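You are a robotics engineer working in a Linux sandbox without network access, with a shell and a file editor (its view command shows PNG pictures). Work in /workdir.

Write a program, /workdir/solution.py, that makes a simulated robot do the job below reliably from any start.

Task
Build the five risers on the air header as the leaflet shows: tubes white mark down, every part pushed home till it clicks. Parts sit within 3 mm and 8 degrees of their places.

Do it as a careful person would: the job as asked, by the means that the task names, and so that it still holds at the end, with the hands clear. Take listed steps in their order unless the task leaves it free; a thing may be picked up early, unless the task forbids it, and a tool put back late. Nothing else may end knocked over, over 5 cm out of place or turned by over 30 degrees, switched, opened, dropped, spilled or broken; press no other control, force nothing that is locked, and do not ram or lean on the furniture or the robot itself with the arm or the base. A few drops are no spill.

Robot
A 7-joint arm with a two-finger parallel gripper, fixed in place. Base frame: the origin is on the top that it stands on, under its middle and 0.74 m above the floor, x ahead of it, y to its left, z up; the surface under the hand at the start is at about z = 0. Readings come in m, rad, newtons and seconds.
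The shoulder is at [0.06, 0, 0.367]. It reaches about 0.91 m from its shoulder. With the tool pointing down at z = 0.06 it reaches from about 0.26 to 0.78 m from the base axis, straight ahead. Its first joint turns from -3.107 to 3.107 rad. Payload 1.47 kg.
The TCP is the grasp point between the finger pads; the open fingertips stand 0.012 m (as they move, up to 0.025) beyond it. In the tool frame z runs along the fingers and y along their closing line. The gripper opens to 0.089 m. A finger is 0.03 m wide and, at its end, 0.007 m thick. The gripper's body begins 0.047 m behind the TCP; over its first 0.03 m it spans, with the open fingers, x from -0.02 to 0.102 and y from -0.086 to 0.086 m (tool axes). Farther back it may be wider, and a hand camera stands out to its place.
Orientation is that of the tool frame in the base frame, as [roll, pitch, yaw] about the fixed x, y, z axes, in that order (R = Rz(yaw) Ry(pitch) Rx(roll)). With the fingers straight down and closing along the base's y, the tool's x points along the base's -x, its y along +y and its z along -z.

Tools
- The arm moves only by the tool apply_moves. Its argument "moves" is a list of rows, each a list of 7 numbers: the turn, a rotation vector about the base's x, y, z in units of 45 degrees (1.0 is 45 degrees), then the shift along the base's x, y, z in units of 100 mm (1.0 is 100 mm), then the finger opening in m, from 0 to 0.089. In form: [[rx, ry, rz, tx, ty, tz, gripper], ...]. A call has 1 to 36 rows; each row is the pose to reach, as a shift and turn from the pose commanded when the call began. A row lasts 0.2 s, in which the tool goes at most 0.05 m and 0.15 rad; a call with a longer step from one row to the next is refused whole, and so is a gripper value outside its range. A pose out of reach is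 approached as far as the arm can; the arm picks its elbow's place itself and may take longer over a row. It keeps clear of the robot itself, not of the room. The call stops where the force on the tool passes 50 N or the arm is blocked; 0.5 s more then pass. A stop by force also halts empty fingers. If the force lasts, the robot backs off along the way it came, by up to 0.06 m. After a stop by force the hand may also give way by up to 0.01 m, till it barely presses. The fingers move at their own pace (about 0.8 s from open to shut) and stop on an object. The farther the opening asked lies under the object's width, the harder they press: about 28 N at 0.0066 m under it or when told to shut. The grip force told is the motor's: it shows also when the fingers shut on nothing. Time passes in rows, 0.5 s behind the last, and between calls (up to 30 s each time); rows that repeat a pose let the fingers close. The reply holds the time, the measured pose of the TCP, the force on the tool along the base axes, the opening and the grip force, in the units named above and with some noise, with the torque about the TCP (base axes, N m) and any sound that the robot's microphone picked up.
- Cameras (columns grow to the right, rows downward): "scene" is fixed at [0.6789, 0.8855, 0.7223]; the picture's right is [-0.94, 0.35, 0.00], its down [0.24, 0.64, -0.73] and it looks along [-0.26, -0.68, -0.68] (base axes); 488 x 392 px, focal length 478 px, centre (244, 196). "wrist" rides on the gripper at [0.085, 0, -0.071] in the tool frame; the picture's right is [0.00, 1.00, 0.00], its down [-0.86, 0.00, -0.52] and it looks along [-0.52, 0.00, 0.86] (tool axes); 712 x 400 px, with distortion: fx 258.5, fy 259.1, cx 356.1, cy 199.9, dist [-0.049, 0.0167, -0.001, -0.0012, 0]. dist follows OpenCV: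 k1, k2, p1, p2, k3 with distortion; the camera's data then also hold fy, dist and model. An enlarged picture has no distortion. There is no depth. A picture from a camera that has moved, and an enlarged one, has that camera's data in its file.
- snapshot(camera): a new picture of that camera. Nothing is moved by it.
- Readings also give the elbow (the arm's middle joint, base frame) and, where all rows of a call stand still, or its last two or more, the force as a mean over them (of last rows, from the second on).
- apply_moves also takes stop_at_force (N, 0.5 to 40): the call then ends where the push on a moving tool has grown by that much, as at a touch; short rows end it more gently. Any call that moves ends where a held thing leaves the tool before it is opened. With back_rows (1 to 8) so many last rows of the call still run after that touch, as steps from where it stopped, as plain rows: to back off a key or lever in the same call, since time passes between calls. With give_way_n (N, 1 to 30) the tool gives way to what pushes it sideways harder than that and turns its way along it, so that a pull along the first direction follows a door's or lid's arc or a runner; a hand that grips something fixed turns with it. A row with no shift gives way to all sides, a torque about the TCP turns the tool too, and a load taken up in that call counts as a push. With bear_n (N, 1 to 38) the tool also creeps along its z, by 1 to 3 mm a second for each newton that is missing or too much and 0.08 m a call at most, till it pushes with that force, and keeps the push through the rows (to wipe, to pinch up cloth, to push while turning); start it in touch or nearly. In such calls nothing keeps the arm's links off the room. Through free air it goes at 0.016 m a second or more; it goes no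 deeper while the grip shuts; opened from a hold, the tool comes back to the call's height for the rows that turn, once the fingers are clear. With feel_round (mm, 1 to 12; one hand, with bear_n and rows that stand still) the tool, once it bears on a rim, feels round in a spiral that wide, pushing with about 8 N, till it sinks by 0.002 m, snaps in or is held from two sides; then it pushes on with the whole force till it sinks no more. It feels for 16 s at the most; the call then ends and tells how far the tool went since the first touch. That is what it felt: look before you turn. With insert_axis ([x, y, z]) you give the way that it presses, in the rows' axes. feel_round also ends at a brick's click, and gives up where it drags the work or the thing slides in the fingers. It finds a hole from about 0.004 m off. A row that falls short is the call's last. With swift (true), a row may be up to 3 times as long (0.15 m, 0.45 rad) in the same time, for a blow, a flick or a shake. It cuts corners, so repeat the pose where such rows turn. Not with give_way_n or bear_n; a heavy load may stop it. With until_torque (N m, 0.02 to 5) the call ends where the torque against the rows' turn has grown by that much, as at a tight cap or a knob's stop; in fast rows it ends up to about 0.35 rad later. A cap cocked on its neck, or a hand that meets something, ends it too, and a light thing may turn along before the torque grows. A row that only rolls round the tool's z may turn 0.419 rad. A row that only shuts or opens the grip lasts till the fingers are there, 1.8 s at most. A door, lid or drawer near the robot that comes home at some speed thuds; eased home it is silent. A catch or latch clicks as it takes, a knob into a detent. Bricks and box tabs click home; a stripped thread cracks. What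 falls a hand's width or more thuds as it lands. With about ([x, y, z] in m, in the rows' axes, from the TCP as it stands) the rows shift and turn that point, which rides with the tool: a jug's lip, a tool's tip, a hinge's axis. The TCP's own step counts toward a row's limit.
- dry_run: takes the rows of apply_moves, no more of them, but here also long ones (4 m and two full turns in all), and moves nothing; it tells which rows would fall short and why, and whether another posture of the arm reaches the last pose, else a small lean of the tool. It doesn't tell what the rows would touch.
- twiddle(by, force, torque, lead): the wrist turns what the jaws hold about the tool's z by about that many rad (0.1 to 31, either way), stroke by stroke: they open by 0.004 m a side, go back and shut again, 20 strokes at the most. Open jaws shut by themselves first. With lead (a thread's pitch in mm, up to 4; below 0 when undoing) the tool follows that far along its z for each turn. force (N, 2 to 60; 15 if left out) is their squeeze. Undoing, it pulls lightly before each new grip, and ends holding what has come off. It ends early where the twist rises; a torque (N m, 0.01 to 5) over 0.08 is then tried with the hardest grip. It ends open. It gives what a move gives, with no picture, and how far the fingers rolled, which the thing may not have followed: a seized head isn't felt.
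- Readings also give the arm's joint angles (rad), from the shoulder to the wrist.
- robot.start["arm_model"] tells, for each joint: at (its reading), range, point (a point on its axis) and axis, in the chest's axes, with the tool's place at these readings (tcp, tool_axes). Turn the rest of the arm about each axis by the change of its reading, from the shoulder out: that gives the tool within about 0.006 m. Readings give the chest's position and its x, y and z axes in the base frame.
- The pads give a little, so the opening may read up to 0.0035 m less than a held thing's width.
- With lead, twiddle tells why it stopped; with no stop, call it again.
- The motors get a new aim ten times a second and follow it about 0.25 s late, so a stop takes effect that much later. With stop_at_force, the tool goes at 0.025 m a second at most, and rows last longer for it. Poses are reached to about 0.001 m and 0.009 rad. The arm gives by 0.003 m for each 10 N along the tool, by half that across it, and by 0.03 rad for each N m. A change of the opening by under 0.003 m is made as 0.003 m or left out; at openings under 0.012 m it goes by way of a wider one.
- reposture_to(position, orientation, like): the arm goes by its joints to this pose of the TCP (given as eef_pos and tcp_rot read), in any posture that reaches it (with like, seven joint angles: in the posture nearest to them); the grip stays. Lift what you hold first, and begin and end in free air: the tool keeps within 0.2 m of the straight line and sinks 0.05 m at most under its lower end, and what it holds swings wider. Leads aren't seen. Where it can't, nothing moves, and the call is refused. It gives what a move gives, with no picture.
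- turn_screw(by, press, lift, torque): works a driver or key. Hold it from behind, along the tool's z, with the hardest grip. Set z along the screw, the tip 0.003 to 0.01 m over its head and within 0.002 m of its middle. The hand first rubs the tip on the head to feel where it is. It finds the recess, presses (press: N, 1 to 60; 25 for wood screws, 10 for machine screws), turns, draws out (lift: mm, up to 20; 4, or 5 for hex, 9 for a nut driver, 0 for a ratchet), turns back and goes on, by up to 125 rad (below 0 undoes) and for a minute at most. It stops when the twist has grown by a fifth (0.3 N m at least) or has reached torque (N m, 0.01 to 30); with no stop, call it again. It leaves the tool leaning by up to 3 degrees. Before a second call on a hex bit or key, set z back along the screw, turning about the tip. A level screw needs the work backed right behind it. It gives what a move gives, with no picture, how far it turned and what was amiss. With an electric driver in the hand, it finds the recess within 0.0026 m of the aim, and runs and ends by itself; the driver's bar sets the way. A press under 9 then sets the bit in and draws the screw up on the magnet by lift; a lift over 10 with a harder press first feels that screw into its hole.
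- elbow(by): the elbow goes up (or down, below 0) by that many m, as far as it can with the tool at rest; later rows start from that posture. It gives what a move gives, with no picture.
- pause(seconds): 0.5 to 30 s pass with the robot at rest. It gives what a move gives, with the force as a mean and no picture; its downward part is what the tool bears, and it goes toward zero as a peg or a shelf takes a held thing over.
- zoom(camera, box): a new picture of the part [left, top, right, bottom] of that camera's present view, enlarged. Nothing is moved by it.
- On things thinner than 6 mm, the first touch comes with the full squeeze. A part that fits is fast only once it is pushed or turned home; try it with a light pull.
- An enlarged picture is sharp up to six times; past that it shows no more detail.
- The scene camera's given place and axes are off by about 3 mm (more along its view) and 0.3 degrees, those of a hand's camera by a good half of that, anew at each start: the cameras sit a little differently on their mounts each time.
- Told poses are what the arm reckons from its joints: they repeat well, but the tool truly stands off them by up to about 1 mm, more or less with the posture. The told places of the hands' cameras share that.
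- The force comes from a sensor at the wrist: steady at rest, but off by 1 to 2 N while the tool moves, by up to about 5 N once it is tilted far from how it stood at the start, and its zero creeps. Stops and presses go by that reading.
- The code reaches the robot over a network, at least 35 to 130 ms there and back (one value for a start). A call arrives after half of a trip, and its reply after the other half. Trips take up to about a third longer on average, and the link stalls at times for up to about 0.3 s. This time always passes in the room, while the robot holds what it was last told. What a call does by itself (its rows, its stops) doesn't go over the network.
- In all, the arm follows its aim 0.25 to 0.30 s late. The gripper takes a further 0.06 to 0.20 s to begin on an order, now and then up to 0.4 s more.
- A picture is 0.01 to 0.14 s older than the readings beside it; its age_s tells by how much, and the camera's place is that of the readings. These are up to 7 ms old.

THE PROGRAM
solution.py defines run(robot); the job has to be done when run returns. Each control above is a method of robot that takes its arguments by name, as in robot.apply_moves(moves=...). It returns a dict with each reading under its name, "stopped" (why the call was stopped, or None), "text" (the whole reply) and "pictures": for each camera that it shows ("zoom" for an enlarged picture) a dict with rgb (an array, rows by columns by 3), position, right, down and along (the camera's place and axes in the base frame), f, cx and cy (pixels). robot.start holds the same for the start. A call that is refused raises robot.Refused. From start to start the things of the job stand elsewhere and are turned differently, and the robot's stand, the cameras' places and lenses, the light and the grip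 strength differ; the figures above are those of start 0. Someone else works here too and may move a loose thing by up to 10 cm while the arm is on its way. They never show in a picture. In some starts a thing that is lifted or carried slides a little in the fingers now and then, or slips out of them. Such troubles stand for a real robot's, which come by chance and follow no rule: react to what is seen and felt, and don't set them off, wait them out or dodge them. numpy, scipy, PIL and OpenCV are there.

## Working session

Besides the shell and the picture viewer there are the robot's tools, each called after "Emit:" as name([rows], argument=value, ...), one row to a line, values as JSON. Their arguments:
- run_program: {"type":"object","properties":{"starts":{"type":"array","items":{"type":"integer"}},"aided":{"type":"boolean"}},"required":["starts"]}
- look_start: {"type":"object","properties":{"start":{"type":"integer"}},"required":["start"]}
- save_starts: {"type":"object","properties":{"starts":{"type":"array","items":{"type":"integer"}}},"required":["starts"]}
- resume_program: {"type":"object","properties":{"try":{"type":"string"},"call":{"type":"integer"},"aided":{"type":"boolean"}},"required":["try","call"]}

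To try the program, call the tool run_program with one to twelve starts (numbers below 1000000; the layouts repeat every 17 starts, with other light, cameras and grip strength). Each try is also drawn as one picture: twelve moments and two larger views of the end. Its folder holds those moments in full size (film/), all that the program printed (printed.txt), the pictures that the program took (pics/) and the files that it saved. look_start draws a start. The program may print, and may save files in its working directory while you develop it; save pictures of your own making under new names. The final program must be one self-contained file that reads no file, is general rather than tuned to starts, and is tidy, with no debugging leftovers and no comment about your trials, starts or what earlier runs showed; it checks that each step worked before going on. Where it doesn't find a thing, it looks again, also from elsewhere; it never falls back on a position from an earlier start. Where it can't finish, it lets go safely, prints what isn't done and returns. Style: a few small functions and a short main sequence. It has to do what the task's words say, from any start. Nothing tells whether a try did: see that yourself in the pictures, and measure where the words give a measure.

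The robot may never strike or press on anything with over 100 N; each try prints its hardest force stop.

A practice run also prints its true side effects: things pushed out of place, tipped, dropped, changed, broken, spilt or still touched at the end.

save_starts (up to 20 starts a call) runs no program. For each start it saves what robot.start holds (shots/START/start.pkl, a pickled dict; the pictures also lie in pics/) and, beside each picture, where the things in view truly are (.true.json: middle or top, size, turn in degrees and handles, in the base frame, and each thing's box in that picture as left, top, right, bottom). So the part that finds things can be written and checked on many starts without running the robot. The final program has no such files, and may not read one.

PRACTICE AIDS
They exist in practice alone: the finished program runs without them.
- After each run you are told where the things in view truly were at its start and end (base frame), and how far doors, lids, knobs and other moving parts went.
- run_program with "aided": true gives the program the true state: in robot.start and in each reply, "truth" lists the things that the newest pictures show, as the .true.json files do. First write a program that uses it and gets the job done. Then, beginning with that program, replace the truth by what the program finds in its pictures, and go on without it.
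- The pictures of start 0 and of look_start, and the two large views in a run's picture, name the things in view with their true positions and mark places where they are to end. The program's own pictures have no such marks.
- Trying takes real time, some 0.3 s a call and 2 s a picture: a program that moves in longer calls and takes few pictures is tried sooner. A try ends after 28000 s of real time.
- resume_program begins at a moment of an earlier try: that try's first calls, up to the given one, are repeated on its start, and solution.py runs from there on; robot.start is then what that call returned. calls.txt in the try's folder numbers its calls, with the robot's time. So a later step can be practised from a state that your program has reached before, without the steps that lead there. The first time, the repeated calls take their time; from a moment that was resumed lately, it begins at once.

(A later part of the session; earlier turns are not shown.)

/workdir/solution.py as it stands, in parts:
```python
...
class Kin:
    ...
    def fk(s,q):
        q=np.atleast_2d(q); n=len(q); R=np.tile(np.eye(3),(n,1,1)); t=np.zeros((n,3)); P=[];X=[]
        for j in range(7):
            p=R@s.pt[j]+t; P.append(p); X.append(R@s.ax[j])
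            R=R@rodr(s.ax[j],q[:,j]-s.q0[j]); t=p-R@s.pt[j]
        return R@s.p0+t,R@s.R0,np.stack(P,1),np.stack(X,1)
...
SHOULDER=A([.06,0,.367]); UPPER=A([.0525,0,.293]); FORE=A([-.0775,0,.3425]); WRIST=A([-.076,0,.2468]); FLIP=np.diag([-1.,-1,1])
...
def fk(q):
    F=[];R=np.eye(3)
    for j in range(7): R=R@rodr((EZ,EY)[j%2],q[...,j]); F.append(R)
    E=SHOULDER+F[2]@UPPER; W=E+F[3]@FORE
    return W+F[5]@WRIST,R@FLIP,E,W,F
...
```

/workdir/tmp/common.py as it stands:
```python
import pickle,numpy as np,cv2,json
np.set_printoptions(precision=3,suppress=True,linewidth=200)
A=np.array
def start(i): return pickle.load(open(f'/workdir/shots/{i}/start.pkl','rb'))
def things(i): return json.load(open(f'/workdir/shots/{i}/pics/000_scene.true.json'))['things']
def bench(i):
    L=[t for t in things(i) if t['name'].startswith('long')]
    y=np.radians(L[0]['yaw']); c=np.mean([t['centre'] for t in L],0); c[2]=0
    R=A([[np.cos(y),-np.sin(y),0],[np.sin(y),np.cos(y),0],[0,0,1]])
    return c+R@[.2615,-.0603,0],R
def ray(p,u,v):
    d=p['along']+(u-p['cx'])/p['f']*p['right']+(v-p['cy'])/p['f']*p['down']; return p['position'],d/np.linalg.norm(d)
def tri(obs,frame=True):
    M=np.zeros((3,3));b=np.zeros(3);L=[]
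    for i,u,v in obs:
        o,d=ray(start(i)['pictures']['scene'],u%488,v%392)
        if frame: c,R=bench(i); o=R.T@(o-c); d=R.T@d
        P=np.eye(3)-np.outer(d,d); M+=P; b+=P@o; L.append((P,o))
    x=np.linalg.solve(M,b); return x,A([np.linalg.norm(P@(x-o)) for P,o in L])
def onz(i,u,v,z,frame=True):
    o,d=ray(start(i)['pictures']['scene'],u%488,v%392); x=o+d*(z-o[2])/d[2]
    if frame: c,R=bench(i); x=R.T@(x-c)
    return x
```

View /workdir/tmp/a.png

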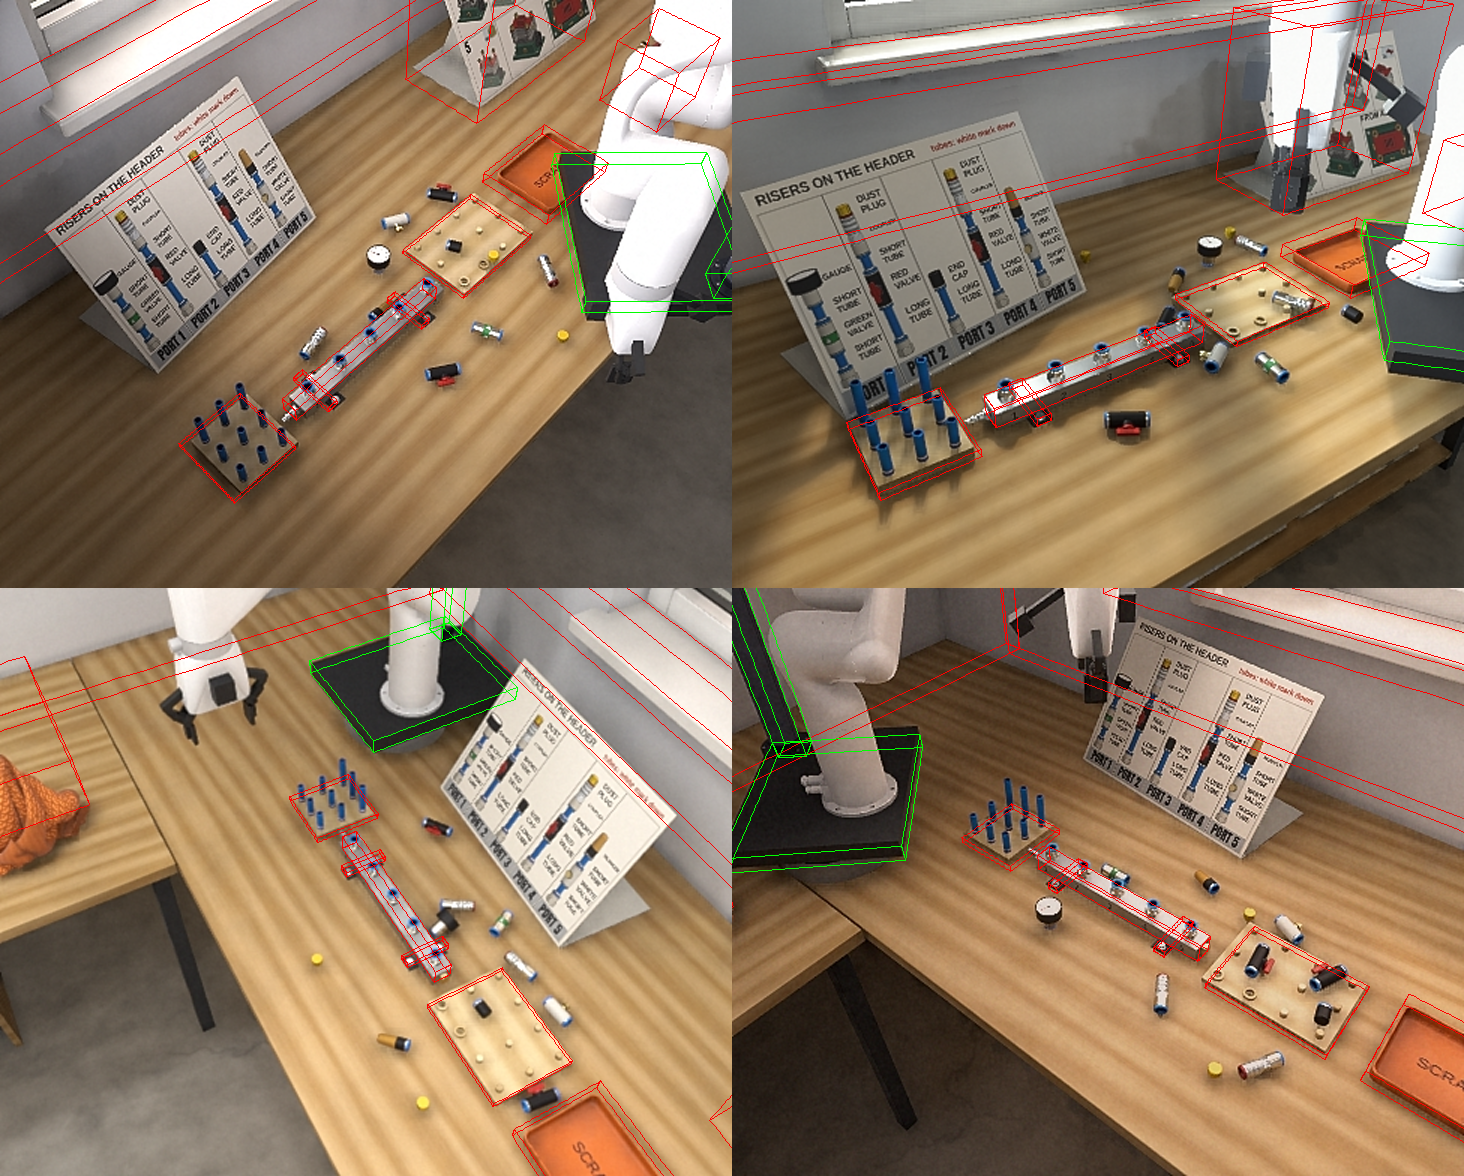

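View /workdir/tmp/b.png

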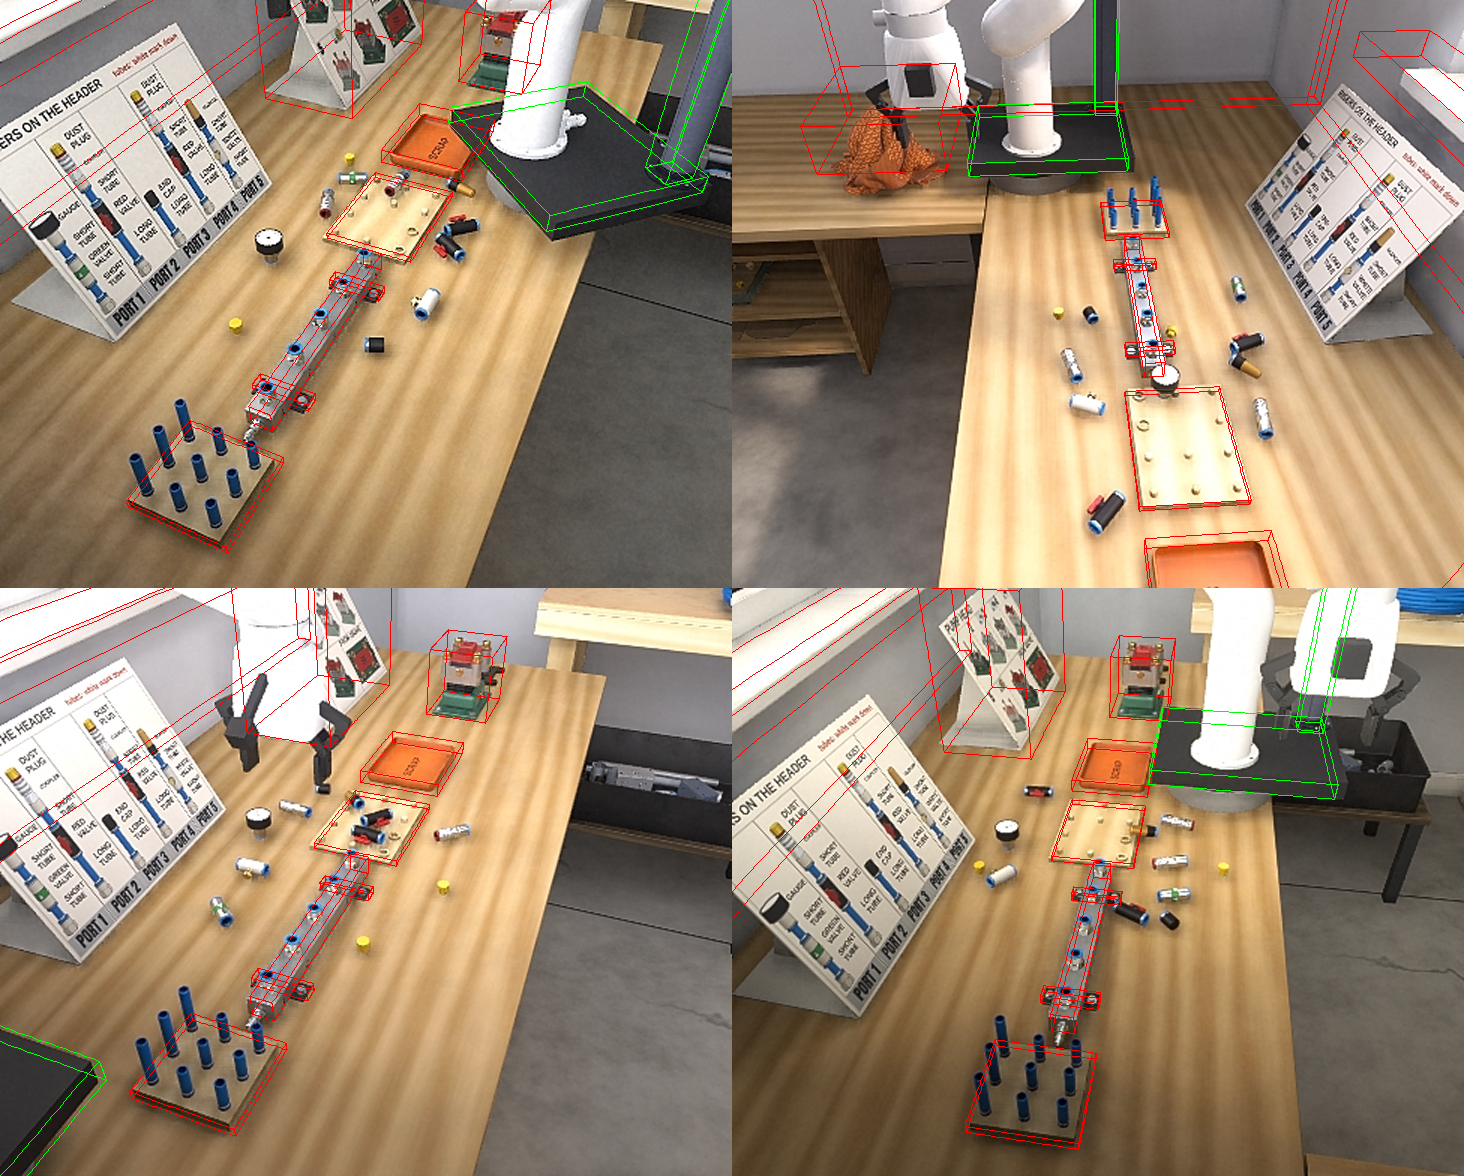

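```bash
cd /workdir/tmp; python3 - <<'E'
from common import *
D={9:[(158,372),(316,218),(45,230),(236,77)],10:[(1084-732,760-588),(1243-732,857-588),(1137-732,611-588),(1325-732,693-588)],4:[(441,792-588),(563,947-588),(523,659-588),(676,815-588)]}
I=[]
for i,P in D.items():
    p=start(i)['pictures']['scene']; c,R=bench(i); P=A(P)/1.5
    a,b=[onz(i,*P[k],0,False) for k in (0,1)]; x=(b-a)/np.linalg.norm(b-a); T=[]
    for k,e in ((2,a),(3,b)):
        o,d=ray(p,*P[k]); t=o+d*((e-o)@x)/(d@x); T.append(t-e)
    y=np.cross([0,0,1],x)
    print(i,np.linalg.norm(b-a),[(round(t@y,3),round(t[2],3)) for t in T],R.T@((a+b)/2-c),np.degrees(np.arctan2(*(R.T@x)[1::-1])))
    v=np.mean(T,0); v/=np.linalg.norm(v)
    u,w=np.meshgrid(np.arange(-240,240)/1000,np.arange(330,-20,-1)/1000); X=(a+b)/2+u[...,None]*x+w[...,None]*v-p['position']
    z=X@p['along']; I.append(cv2.remap(p['rgb'][:,:,::-1],(p['cx']+p['f']*(X@p['right'])/z-.5).astype('f4'),(p['cy']+p['f']*(X@p['down'])/z-.5).astype('f4'),cv2.INTER_CUBIC))
cv2.imwrite('a.png',np.hstack(I))
print(onz(0,12/1.5,300/1.5,0),onz(0,115/1.5,343/1.5,0),onz(4,649/1.5,(910-588)/1.5,0),onz(4,563/1.5,(947-588)/1.5,0))
print('sill',tri([(9,66/1.5,136/1.5),(12,(829-732)/1.5,84/1.5)]),tri([(9,45/1.5,101/1.5),(12,(818-732)/1.5,60/1.5),(4,568/1.5,(622-588)/1.5)]))
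print('wall',onz(3,(1278-732)/1.5,82/1.5,0),onz(10,(948-732)/1.5,(640-588)/1.5,0))
print('plate',[onz(0,u/1.5,v/1.5,.1,False) for u,v in ((452,108),(550,223),(714,180),(587,84))])
E
```

```text
9 0.4168454939488567 [(np.float64(0.159), np.float64(0.248)), (np.float64(0.157), np.float64(0.255))] [-0.058  0.241  0.   ] 7.999533051705293
10 0.423384348857874 [(np.float64(0.145), np.float64(0.276)), (np.float64(0.148), np.float64(0.267))] [-0.111  0.268  0.   ] -7.905796981463156
4 0.4119088742959767 [(np.float64(0.146), np.float64(0.269)), (np.float64(0.146), np.float64(0.26))] [0.004 0.219 0.   ] -1.3192680159697
[-0.12   0.449  0.   ] [-0.127  0.256  0.   ] [0.22  0.396 0.   ] [0.21  0.214 0.   ]
sill (array([-0.187,  0.434,  0.321]), array([0.003, 0.003])) (array([-0.186,  0.456,  0.348]), array([0.022, 0.008, 0.023]))
wall [-0.961  0.526  0.   ] [-0.991  0.514  0.   ]
plate [array([ 0.137, -0.133,  0.1  ]), array([0.15 , 0.216, 0.1  ]), array([-0.142,  0.21 ,  0.1  ]), array([-0.135, -0.127,  0.1  ])]
```

View /workdir/tmp/a.png

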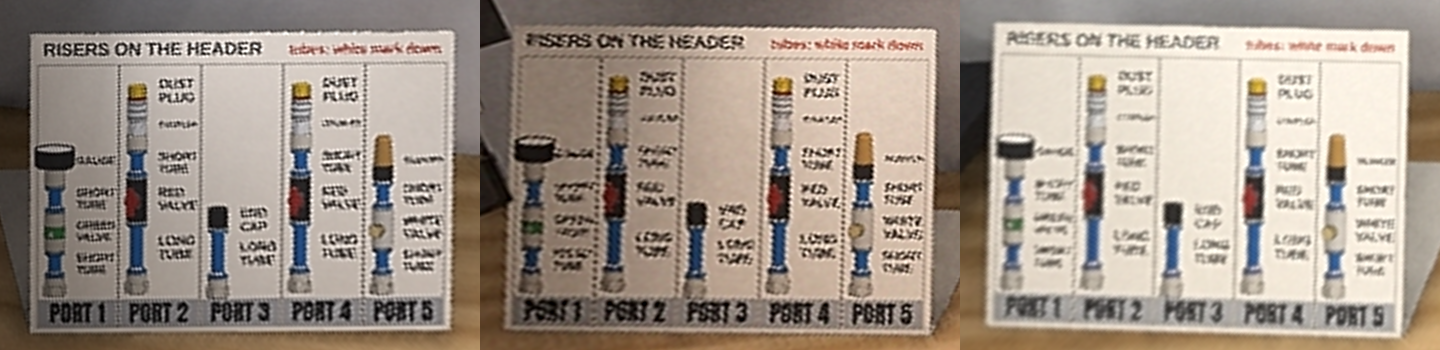

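```bash
cd /workdir; cat > tmp/t.py <<'E'
import sys,glob; sys.path.insert(0,'/workdir'); exec(open('/workdir/runs/028_start9/solution.py').read())
M=[];b=[]
for f in sorted(glob.glob('runs/005*/hdr*.pkl')+glob.glob('runs/006*/w?.pkl')+glob.glob('runs/007*/top*.pkl')+glob.glob('runs/016*/*_w*.pkl')):
    p=pickle.load(open(f,'rb')); C=np.c_[p['right'],p['down'],p['along']]; M.append(np.c_[p['R'],np.eye(3)]); b.append(p['position']-p['tcp'])
    print(f[-12:],(p['R'].T@b[-1]*1000).round(1),(Rot.from_matrix(CAM_R.T@p['R'].T@C).as_rotvec()*1000).round(1))
x=np.linalg.lstsq(np.vstack(M),np.hstack(b),rcond=None)[0]; print(x*1000,np.std(np.vstack(M)@x-np.hstack(b))*1000)
def jac(q):
    t,R,E,W,F=fk(q); O=[SHOULDER,SHOULDER,SHOULDER,E,W,W,t]; ax=[F[j][:,2-j%2] for j in range(7)]
    return A([np.r_[np.cross(a,t-o),a] for a,o in zip(ax,O)]).T
D=pickle.load(open('runs/017_start0/C.pkl','rb'))+pickle.load(open('runs/018_start0/C.pkl','rb'))[8:]+pickle.load(open('runs/019_start0/C.pkl','rb'))+pickle.load(open('runs/022_start0/C.pkl','rb'))
M=[];b=[];w=A([1,1,1,.2,.2,.2])
for q,d,r,F,T in D:
    J=jac(q); M.append(w[:,None]*J*(J.T@np.r_[F,T])); b.append(-w*np.r_[d,r])
M=np.vstack(M);b=np.hstack(b)
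from scipy.optimize import nnls
c=nnls(M,b)[0]; print('stiff',1/np.maximum(c,1e-6),'res mm',np.std((M@c-b).reshape(-1,6),0)*1000,np.std(b.reshape(-1,6),0)*1000)
G=A([[1,1,0,0,0,0,0],[0,0,1,1,1,0,0],[0,0,0,0,0,1,1]]).T; c=nnls(M@G,b)[0]; print(1/c,np.std((M@G@c-b).reshape(-1,6),0)*1000)
E
python3 tmp/t.py
```

```text
rt0/hdr0.pkl [ 85.8   0.2 -71.3] [0.4 1.3 0.4]
rt0/hdr1.pkl [ 84.6   1.1 -71.4] [-0.4  1.5 -0.7]
rt0/hdr2.pkl [ 85.4  -0.6 -71.5] [ 3.  -0.1 -0.6]
rt0/hdr3.pkl [ 84.5   0.5 -71.1] [-2.2 -0.1 -1.8]
tart0/w0.pkl [ 85.6   0.6 -71.4] [ 0.3  2.7 -0.4]
tart0/w1.pkl [ 86.4   0.5 -70.7] [ 0.8  1.7 -0.6]
tart0/w2.pkl [ 86.2   0.5 -70.8] [-0.   1.9 -1.7]
tart0/w3.pkl [ 86.    0.3 -71. ] [ 1.   1.7 -1.3]
/top_cap.pkl [ 84.6  -0.2 -71.6] [-0.1 -1.  -1.4]
top_red1.pkl [ 84.9   0.3 -72.1] [-2.  -2.1 -0.8]
top_red2.pkl [ 84.8   0.2 -72. ] [-0.8 -1.2 -0.9]
op_white.pkl [ 84.8  -0.1 -72.1] [-0.8 -1.  -1.4]
t0/cap_w.pkl [ 86.3  -0.8 -70.8] [2.9 2.2 0.1]
0/cap_w2.pkl [ 83.7   0.7 -70.6] [-0.6  0.4 -0.6]
green_w2.pkl [ 83.8   0.1 -70.1] [-1.   1.1 -1.1]
/white_w.pkl [ 84.2  -0.4 -71.9] [-0.7 -1.8 -1.1]
white_w2.pkl [ 83.9   0.8 -69.9] [-1.6  0.9 -1.1]
[ 85.0061  -0.021  -70.507    0.9089   0.1548   0.9813] 0.18523031162732648
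stiff [    494.9458     595.5108     403.6478     919.2677 1000000.         528.5687      19.6903] res mm [1.1132 0.6515 2.6749 0.8523 1.1488 0.4866] [2.2024 0.7112 3.6815 1.3523 2.0937 0.3412]
[608.9947 900.9847 552.9697] [1.1143 0.6383 2.6423 1.0737 0.9797 0.2759]
```

```bash
cd /workdir; ls; ls dev tmp runs; cat dev/base0.py; cat dev/kin0.py; cat dev/kin1.py; cat tmp/common.py
```

```text
dev
pics
runs
shots
solution.py
start0
tmp
dev:
base0.py
kin0.py
kin1.py
r.py

runs:
002_start1
003_start0
004_start0
005_start0
006_start0
007_start0
008_start0
009_start0
010_start0
011_start0
012_start0
013_start0
014_start0
015_start0
016_start0
017_start0
018_start0
019_start0
020_start0
021_start0
022_start0
023_start0
024_start0
025_start0
026_start0
027_start0
028_start9

tmp:
a.png
b.png
common.py
g.py
h.py
k.py
m.py
o.py
run.py
sc0.png
sc1.png
t.py
wr0.png
wr1.png
wr2.png
import time, pickle
import signal; signal.alarm(600)
import numpy as np, cv2
from scipy.spatial.transform import Rotation as Rot
np.set_printoptions(precision=4,suppress=True,linewidth=200)
A=np.array
def unit(v): v=A(v,float); return v/np.linalg.norm(v)
CAM_P=A([0.085,0,-0.071]); CAM_R=A([[0,1,0],[-0.8557,0,-0.5175],[-0.5175,0,0.8557]]).T
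def log(*a): print(*a,file=open('log.txt','a'))
class Arm:
    def __init__(s,robot):
        s.r=robot; s.take(robot.start); s.cp,s.cR=s.p.copy(),s.R.copy(); s.g=min(0.089,robot.start['opening']); s.log=[]
    def take(s,r):
        s.last=r; s.p=A(r['eef_pos']); s.R=Rot.from_euler('xyz',r['tcp_rot']).as_matrix(); s.q=A(r['joint angles']); return r
    def rows(s,p,R,g,step=0.045,turn=0.14,n=None):
        d=p-s.cp; w=Rot.from_matrix(R@s.cR.T).as_rotvec()
        n=n or int(max(1,np.ceil(np.linalg.norm(d)/step),np.ceil(np.linalg.norm(w)/turn)))
        return [[*(w*k/n/(np.pi/4)),*(d*k/n*10),g] for k in range(1,n+1)]
    def move(s,p,R=None,g=None,step=0.045,hold=0,n=None,say=False,**kw):
        R=s.cR if R is None else R; s.g=s.g if g is None else g; p=A(p,float)
        rows=s.rows(p,R,s.g,step,n=n); rows+=[rows[-1]]*hold
        t=time.time()
        r=s.take(s.r.apply_moves(moves=[[float(x) for x in w] for w in rows],**kw))
        if r['stopped'] or kw or 'short' in r['text']: s.cp,s.cR=s.p.copy(),s.R.copy()
        else: s.cp,s.cR=p,R
        extra=[l for l in r['text'].split('\n') if l.split(':')[0] not in ('time','eef_pos','tcp_rot','contact_force','torque','opening','grip_force','joint angles','elbow','chest position','chest axes',"joints allow a turn about the tool's z of")]
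        if say or kw or r['stopped'] or any('mean' not in l and 'stops so' not in l and 'snap' not in l for l in extra): log('t=%.1f p'%r['time'],(s.p*1000).round(1),'err',((s.p-p)*1000).round(1),np.degrees(Rot.from_matrix(s.R@R.T).as_rotvec()).round(1),'F',r['contact_force'],'T',r['torque'],'open',r['opening'],r['grip_force'],[l for l in extra if 'mean force' not in l and 'stops so' not in l])
        if 0: print('move n=%d real %.1f t=%.1f err'%(len(rows),time.time()-t,r['time']),(s.p-p)*1000,np.degrees(Rot.from_matrix(s.R@R.T).as_rotvec()).round(2),'F',r['contact_force'],'open',r['opening'],r['grip_force'],r['stopped'])
        if 0: print(r['text'], r.keys(), list(r.get('pictures',{})))
        return r
    def cam_pose(s,target,d,dist,xhint):
        d=unit(d); dn=unit(-A(xhint,float)+np.dot(xhint,d)*d); rt=np.cross(dn,d)
        R=np.c_[rt,dn,d]@CAM_R.T
        return A(target)-d*dist-R@CAM_P,R
    def zoom(s,name,k,cam='wrist',at=None):
        W,H=(712,400) if cam=='wrist' else (488,392)
        u,v=at if at is not None else (W/2,H/2)
        t=time.time()
        r=s.r.zoom(camera=cam,box=[u-W/2/k,v-H/2/k,u+W/2/k,v+H/2/k]); p=r['pictures']['zoom']
        cv2.imwrite(name+'.png',p['rgb'][:,:,::-1]); pickle.dump(dict(p,tcp=s.p,R=s.R,truth=r.get('truth')),open(name+'.pkl','wb'))
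        if 0: print('zoom',name,'real %.1f'%(time.time()-t),p['f'])
        return p
def rodr(axis,ang):
    K=np.cross(np.eye(3),axis); ang=np.asarray(ang)[...,None,None]
    return np.eye(3)+np.sin(ang)*K+(1-np.cos(ang))*(K@K)
class Kin:
    def __init__(s,start):
        m=start['arm_model']; C=A(start['chest axes']).T; o=A(start['chest position'])
        s.q0=A(m['at']); s.lo,s.hi=A(m['range']).T
        s.pt=A(m['point'])@C.T+o; s.ax=A(m['axis'])@C.T; s.ax/=np.linalg.norm(s.ax,axis=1)[:,None]
        s.p0=C@A(m['tcp'])+o; s.R0=Rot.from_matrix(C@A(m['tool_axes']).T).as_matrix()
    def fk(s,q):
        q=np.atleast_2d(q); n=len(q); R=np.tile(np.eye(3),(n,1,1)); t=np.zeros((n,3)); P=[];X=[]
        for j in range(7):
            p=R@s.pt[j]+t; P.append(p); X.append(R@s.ax[j])
            R=R@rodr(s.ax[j],q[:,j]-s.q0[j]); t=p-R@s.pt[j]
        return R@s.p0+t,R@s.R0,np.stack(P,1),np.stack(X,1)
    def ik(s,p,R,q=None,iters=60):
        p=np.atleast_2d(p);R=R.reshape(-1,3,3)
        if q is None:
            w=p-0.25*R[:,:,2]; az=np.arctan2(w[:,1],w[:,0]-0.06)
            q=np.tile(A([0,0.4,0,2.0,0,.7,0.]),(len(p),1)); q[:,0]=az
            R0=s.fk(q)[1]; D=np.swapaxes(R0,1,2)@R; q[:,6]=np.arctan2(D[:,1,0]-D[:,0,1],D[:,0,0]+D[:,1,1])
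        q=np.atleast_2d(q).copy()
        for it in range(iters):
            a,B,P,X=s.fk(q); e=np.c_[p-a,0.3*Rot.from_matrix(R@np.swapaxes(B,1,2)).as_rotvec()]
            J=np.concatenate([np.cross(X,a[:,None]-P),0.3*X],2)
            Ji=J@np.linalg.inv(np.swapaxes(J,1,2)@J+1e-4*np.eye(6))
            z=np.zeros_like(q); z[:,2]=-0.3*q[:,2]*(it<iters-10)
            d=(Ji@(e-(z[:,None]@J)[:,0])[...,None])[...,0]+z
            q=np.clip(q+d/np.maximum(1,np.abs(d).max(1)/0.4)[:,None],s.lo+.03,s.hi-.03)
        return q,np.linalg.norm(e,axis=1)
def goto(a,K,p,R,say=False):
    q,e=K.ik(A(p,float),R); t=time.time()
    r=a.take(a.r.reposture_to(position=[float(x) for x in p],orientation=Rot.from_matrix(R).as_euler('xyz').tolist(),like=q[0].tolist()))
    a.cp,a.cR=A(p,float),R
    (e[0]>.001 or r['stopped']) and log('goto ikerr %.4f'%e[0],r['stopped'])
    if say: print(r['text'])
def down(yaw): return Rot.from_euler('z',yaw).as_matrix()@np.diag([1.,-1,-1])

def tilted(az,tilt,cam_up=True):
    z=A([np.cos(az)*np.sin(tilt),np.sin(az)*np.sin(tilt),-np.cos(tilt)]); y=A([np.sin(az),-np.cos(az),0])*(1 if cam_up else -1)
    return np.c_[np.cross(y,z),y,z]
def szoom(a,name,P,k=6):
    sc=a.r.snapshot(camera='scene')['pictures']['scene'] if not hasattr(a,'sc') else a.sc; a.sc=sc; d=A(P)-sc['position']; z=d@sc['along']
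    return a.zoom(name,k,'scene',(sc['cx']+sc['f']*(d@sc['right'])/z,sc['cy']+sc['f']*(d@sc['down'])/z))
def port(i): return A([.4957,.2258,.054])+(3-i)*.07*A([.7071,.7071,0])
def rack(x,y,z=0): return A([.7233,.3685,z])+x*A([-.7071,-.7071,0])+y*A([.7071,-.7071,0])

up=A([0,0,1.]); DOWN=[0,0,-1]
def truth(a,name,near=None):
    T=[t for t in a.r.snapshot(camera='scene').get('truth',[]) if name in t['name'] and (near is None or np.linalg.norm(A(t['centre'][:2])-near[:2])<.03)]
    for t in T: log('   truth',t['name'],t['centre'],t['size'],t['yaw'],t['tilt'],t['foot_top_z'])
def push(a,F=35,feel=3):
    a.move(a.cp-up*.022,stop_at_force=5,n=6)
    a.move(a.cp,bear_n=F,insert_axis=DOWN,feel_round=feel,n=2)
def tube(a,K,T,top,P,tilt=.6,az=np.pi/4):
    R=tilted(az,tilt); G=T+up*(top-.012)-R[:,2]*.014
    goto(a,K,G+up*.1-A([.03,.03,0]),R); a.move(G+up*.04,g=.03); a.move(G,hold=1); a.move(G,g=0,hold=3); a.move(G+up*.07)
    P=P+(G-T)-up*.005; h=max(P[2]+.05,a.cp[2])
    a.move([*a.cp[:2],h]); a.move([*P[:2],h]); a.move(P+up*.003,hold=2,say=True); push(a)
    a.move(a.p,g=.035,hold=2); a.move(a.cp+up*.06)
def lying(a,K,name,C,az,th,below,P,paz,g=.04,depth=.008):
    ax=A([np.cos(az),np.sin(az),0]); R=tilted(az+np.pi,th)
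    hand=A([-.016,0,.0245])+depth*A([np.sin(th),0,-np.cos(th)]) if th>.3 else A([0,0,.0245-depth])
    G=A(C)-R@hand
    goto(a,K,G+up*.15,R); a.move(G+up*.03,g=g); a.move(G,hold=2,say=True,step=.01); szoom(a,name+'_pre',C); a.move(G,g=0,hold=3,say=True); a.move(G+up*.2); a.zoom(name+'_w',1.6,at=(356,275))
    R2=tilted(paz,np.pi/2-th,False); Q=P+up*below-R2@hand
    goto(a,K,Q+up*.1,R2); a.move(Q+up*.004,hold=2,say=True); a.zoom(name+'_w2',1.6,at=(356,275)); szoom(a,name+'_a',P); push(a); szoom(a,name+'_b',P)
    a.move(a.p,g=g+.01,hold=2); a.move(a.cp-R2[:,2]*.05); a.move(a.cp+up*.1)
SHOULDER=A([.06,0,.367]); UPPER=A([.0525,0,.293]); FORE=A([-.0775,0,.3425]); WRIST=A([-.076,0,.2468]); FLIP=np.diag([-1.,-1,1])
LO=A([-3.054,-2.024,-3.054,-.052,-3.054,-1.658,-3.054]); HI=A([3.054,2.059,3.054,3.159,3.054,3.106,3.054])
EX,EY,EZ=np.eye(3)
def fk(q):
    F=[];R=np.eye(3)
    for j in range(7): R=R@rodr((EZ,EY)[j%2],q[...,j]); F.append(R)
    E=SHOULDER+F[2]@UPPER; W=E+F[3]@FORE
    return W+F[5]@WRIST,R@FLIP,E,W,F
def ik(p,R,n=72):
    q7=np.repeat(np.linspace(-2.9,2.9,n),2); s=np.tile([1,-1],n)
    F6=R@FLIP@rodr(EZ,-q7); d=p-F6@WRIST-SHOULDER
    c=((d*d).sum(1)-UPPER@UPPER-FORE@FORE)/(2*np.linalg.norm(UPPER)*np.linalg.norm(FORE))
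    with np.errstate(invalid='ignore'):
        q4=.3998+np.arccos(c); d4=rodr(EY,-q4)@UPPER+FORE; d6=np.einsum('nji,nj->ni',F6,d)
        q6=-np.arctan2(d6[:,0],d6[:,2])+s*np.arccos(d4[:,2]/np.hypot(d6[:,0],d6[:,2]))
    q6=(q6+np.pi)%(2*np.pi)-np.pi
    F5=F6@rodr(EY,-q6); d5=np.einsum('nji,nj->ni',F5,d); q5=np.arctan2(-d5[:,1]/d4[:,0],d5[:,0]/d4[:,0])
    F3=F5@rodr(EZ,-q5)@rodr(EY,-q4); m=np.where(F3[:,2,0]<0,1,-1)
    q=np.c_[np.arctan2(m*F3[:,1,2],m*F3[:,0,2]),m*np.arccos(np.clip(F3[:,2,2],-1,1)),np.arctan2(m*F3[:,2,1],-m*F3[:,2,0]),q4,q5,q6,q7]
    return q[((q>LO+.12)&(q<HI-.12)).all(1)]
def repo(a,q):
    p,R=fk(q)[:2]
    r=a.take(a.r.reposture_to(position=p.tolist(),orientation=Rot.from_matrix(R).as_euler('xyz').tolist(),like=q.tolist())); a.cp,a.cR=p,R
    if np.abs(a.q-q).max()>.15 or r['stopped']: log('repo off',(a.q-q).round(2),r['stopped'])
def goto(a,K,p,R,say=False):
    Q=ik(A(p,float),R); E=fk(Q)[2]
    q=Q[np.argmin(-E[:,2]*5+3*(Q[:,1]<-.4)+.15*np.abs(Q-a.q).sum(1)+.3/np.minimum(Q-LO,HI-Q)[:,4:].min(1)+5*(Q[:,5]>1.9)+5*(Q[:,5]<-1)+5*(np.abs(Q[:,0])>1.8))]; q0=a.q.copy()
    path=np.linspace(q0,q,30); P=fk(path)[0]; log('goto',q.round(2),'minz %.3f'%P[:,2].min())
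    n=int(np.ceil(np.abs(q-q0).max()/.6))
    f=0
    while f<1:
        for st in (1,1.5,.6,2.2,.3):
            g=min(1,f+st/n+1e-9)
            try: repo(a,q0+(q-q0)*g); f=g; break
            except a.r.Refused: log('refused',a.q,(q0+(q-q0)*g).round(2))
        else: raise Exception('stuck')
def push(a,F=35,feel=3):
    a.move(a.cp,bear_n=F,insert_axis=DOWN,feel_round=feel,n=2)
    if 'snap' not in a.last['text']: a.move(a.cp,bear_n=35,insert_axis=DOWN,give_way_n=2,n=12)
def lying(a,K,name,C,az,th,below,P,paz,g=.04,depth=.008,dy=0,skip=False):
    ax=A([np.cos(az),np.sin(az),0]); R=tilted(az+np.pi,th)
    hand=A([-.016,0,.0245])+depth*A([np.sin(th),0,-np.cos(th)])+A([np.cos(th),0,np.sin(th)])*(depth/np.tan(th)-depth*np.tan(th))/2 if th>.3 else A([0,0,.0245-depth])
    G=A(C)-R@hand
    if not skip: goto(a,K,G+up*.16,R); a.move(G+up*.03,g=g); a.move(G,hold=2,step=.01); a.move(G,g=0,hold=3,say=True); a.move(G+up*.16); a.zoom(name+'_w',1.6,at=(356,275))
    R2=tilted(paz,np.pi/2-th,False); Q=P+up*below-R2@hand+R2[:,1]*dy*(a.last['opening']-.0208)/2
    goto(a,K,Q+up*.2,R2); a.move(Q+up*.004,hold=2); a.zoom(name+'_w2',1.6,at=(356,275)); szoom(a,name+'_a',P); push(a); szoom(a,name+'_b',P)
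    a.move(a.p,g=g+.01,hold=2); a.move(a.cp-R2[:,2]*.05); a.move(a.cp+up*.15)
DATA=[]
def press(a,name,steps=(3,3,2,2,2,2,2,2)):
    r=a.move(a.cp,hold=2); F0=A(r['mean force']); T0=A(r['torque']); p0=a.p.copy(); e0=a.cp-a.p
    for d in steps:
        F=A(a.last['mean force'])-F0
        r=a.move(a.cp-up*d*.001+A([F[0],F[1],0])*.00025,hold=2); F=A(r['mean force'])-F0
        DATA.append((a.q.copy(),a.cp-a.p-e0,Rot.from_matrix(a.cR@a.R.T).as_rotvec(),F,A(r['torque'])-T0)); pickle.dump(DATA,open('C.pkl','wb'))
        log(name,'dp',((a.p-p0)*1000).round(1),'cmd',((a.cp-a.p)*1000).round(1),'F',F.round(1),'T',(A(r['torque'])-T0).round(2),'snap' in r['text'])
        if 'snap' in r['text'] or F[2]>36 or r['stopped']: break
    a.move(a.p,hold=1)
def push(a,F=35,feel=3):
    z=a.p[2]; a.move(a.cp-up*.022,stop_at_force=4,n=6)
    if z-a.p[2]<.012: a.move(a.cp,bear_n=10,insert_axis=DOWN,feel_round=4,n=2)
    press(a,'')
import pickle,numpy as np,cv2,json
np.set_printoptions(precision=3,suppress=True,linewidth=200)
A=np.array
def start(i): return pickle.load(open(f'/workdir/shots/{i}/start.pkl','rb'))
def things(i): return json.load(open(f'/workdir/shots/{i}/pics/000_scene.true.json'))['things']
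def bench(i):
    L=[t for t in things(i) if t['name'].startswith('long')]
    y=np.radians(L[0]['yaw']); c=np.mean([t['centre'] for t in L],0); c[2]=0
    R=A([[np.cos(y),-np.sin(y),0],[np.sin(y),np.cos(y),0],[0,0,1]])
    return c+R@[.2615,-.0603,0],R
def ray(p,u,v):
    d=p['along']+(u-p['cx'])/p['f']*p['right']+(v-p['cy'])/p['f']*p['down']; return p['position'],d/np.linalg.norm(d)
def tri(obs,frame=True):
    M=np.zeros((3,3));b=np.zeros(3);L=[]
    for i,u,v in obs:
        o,d=ray(start(i)['pictures']['scene'],u%488,v%392)
        if frame: c,R=bench(i); o=R.T@(o-c); d=R.T@d
        P=np.eye(3)-np.outer(d,d); M+=P; b+=P@o; L.append((P,o))
    x=np.linalg.solve(M,b); return x,A([np.linalg.norm(P@(x-o)) for P,o in L])
def onz(i,u,v,z,frame=True):
    o,d=ray(start(i)['pictures']['scene'],u%488,v%392); x=o+d*(z-o[2])/d[2]
    if frame: c,R=bench(i); x=R.T@(x-c)
    return x
```

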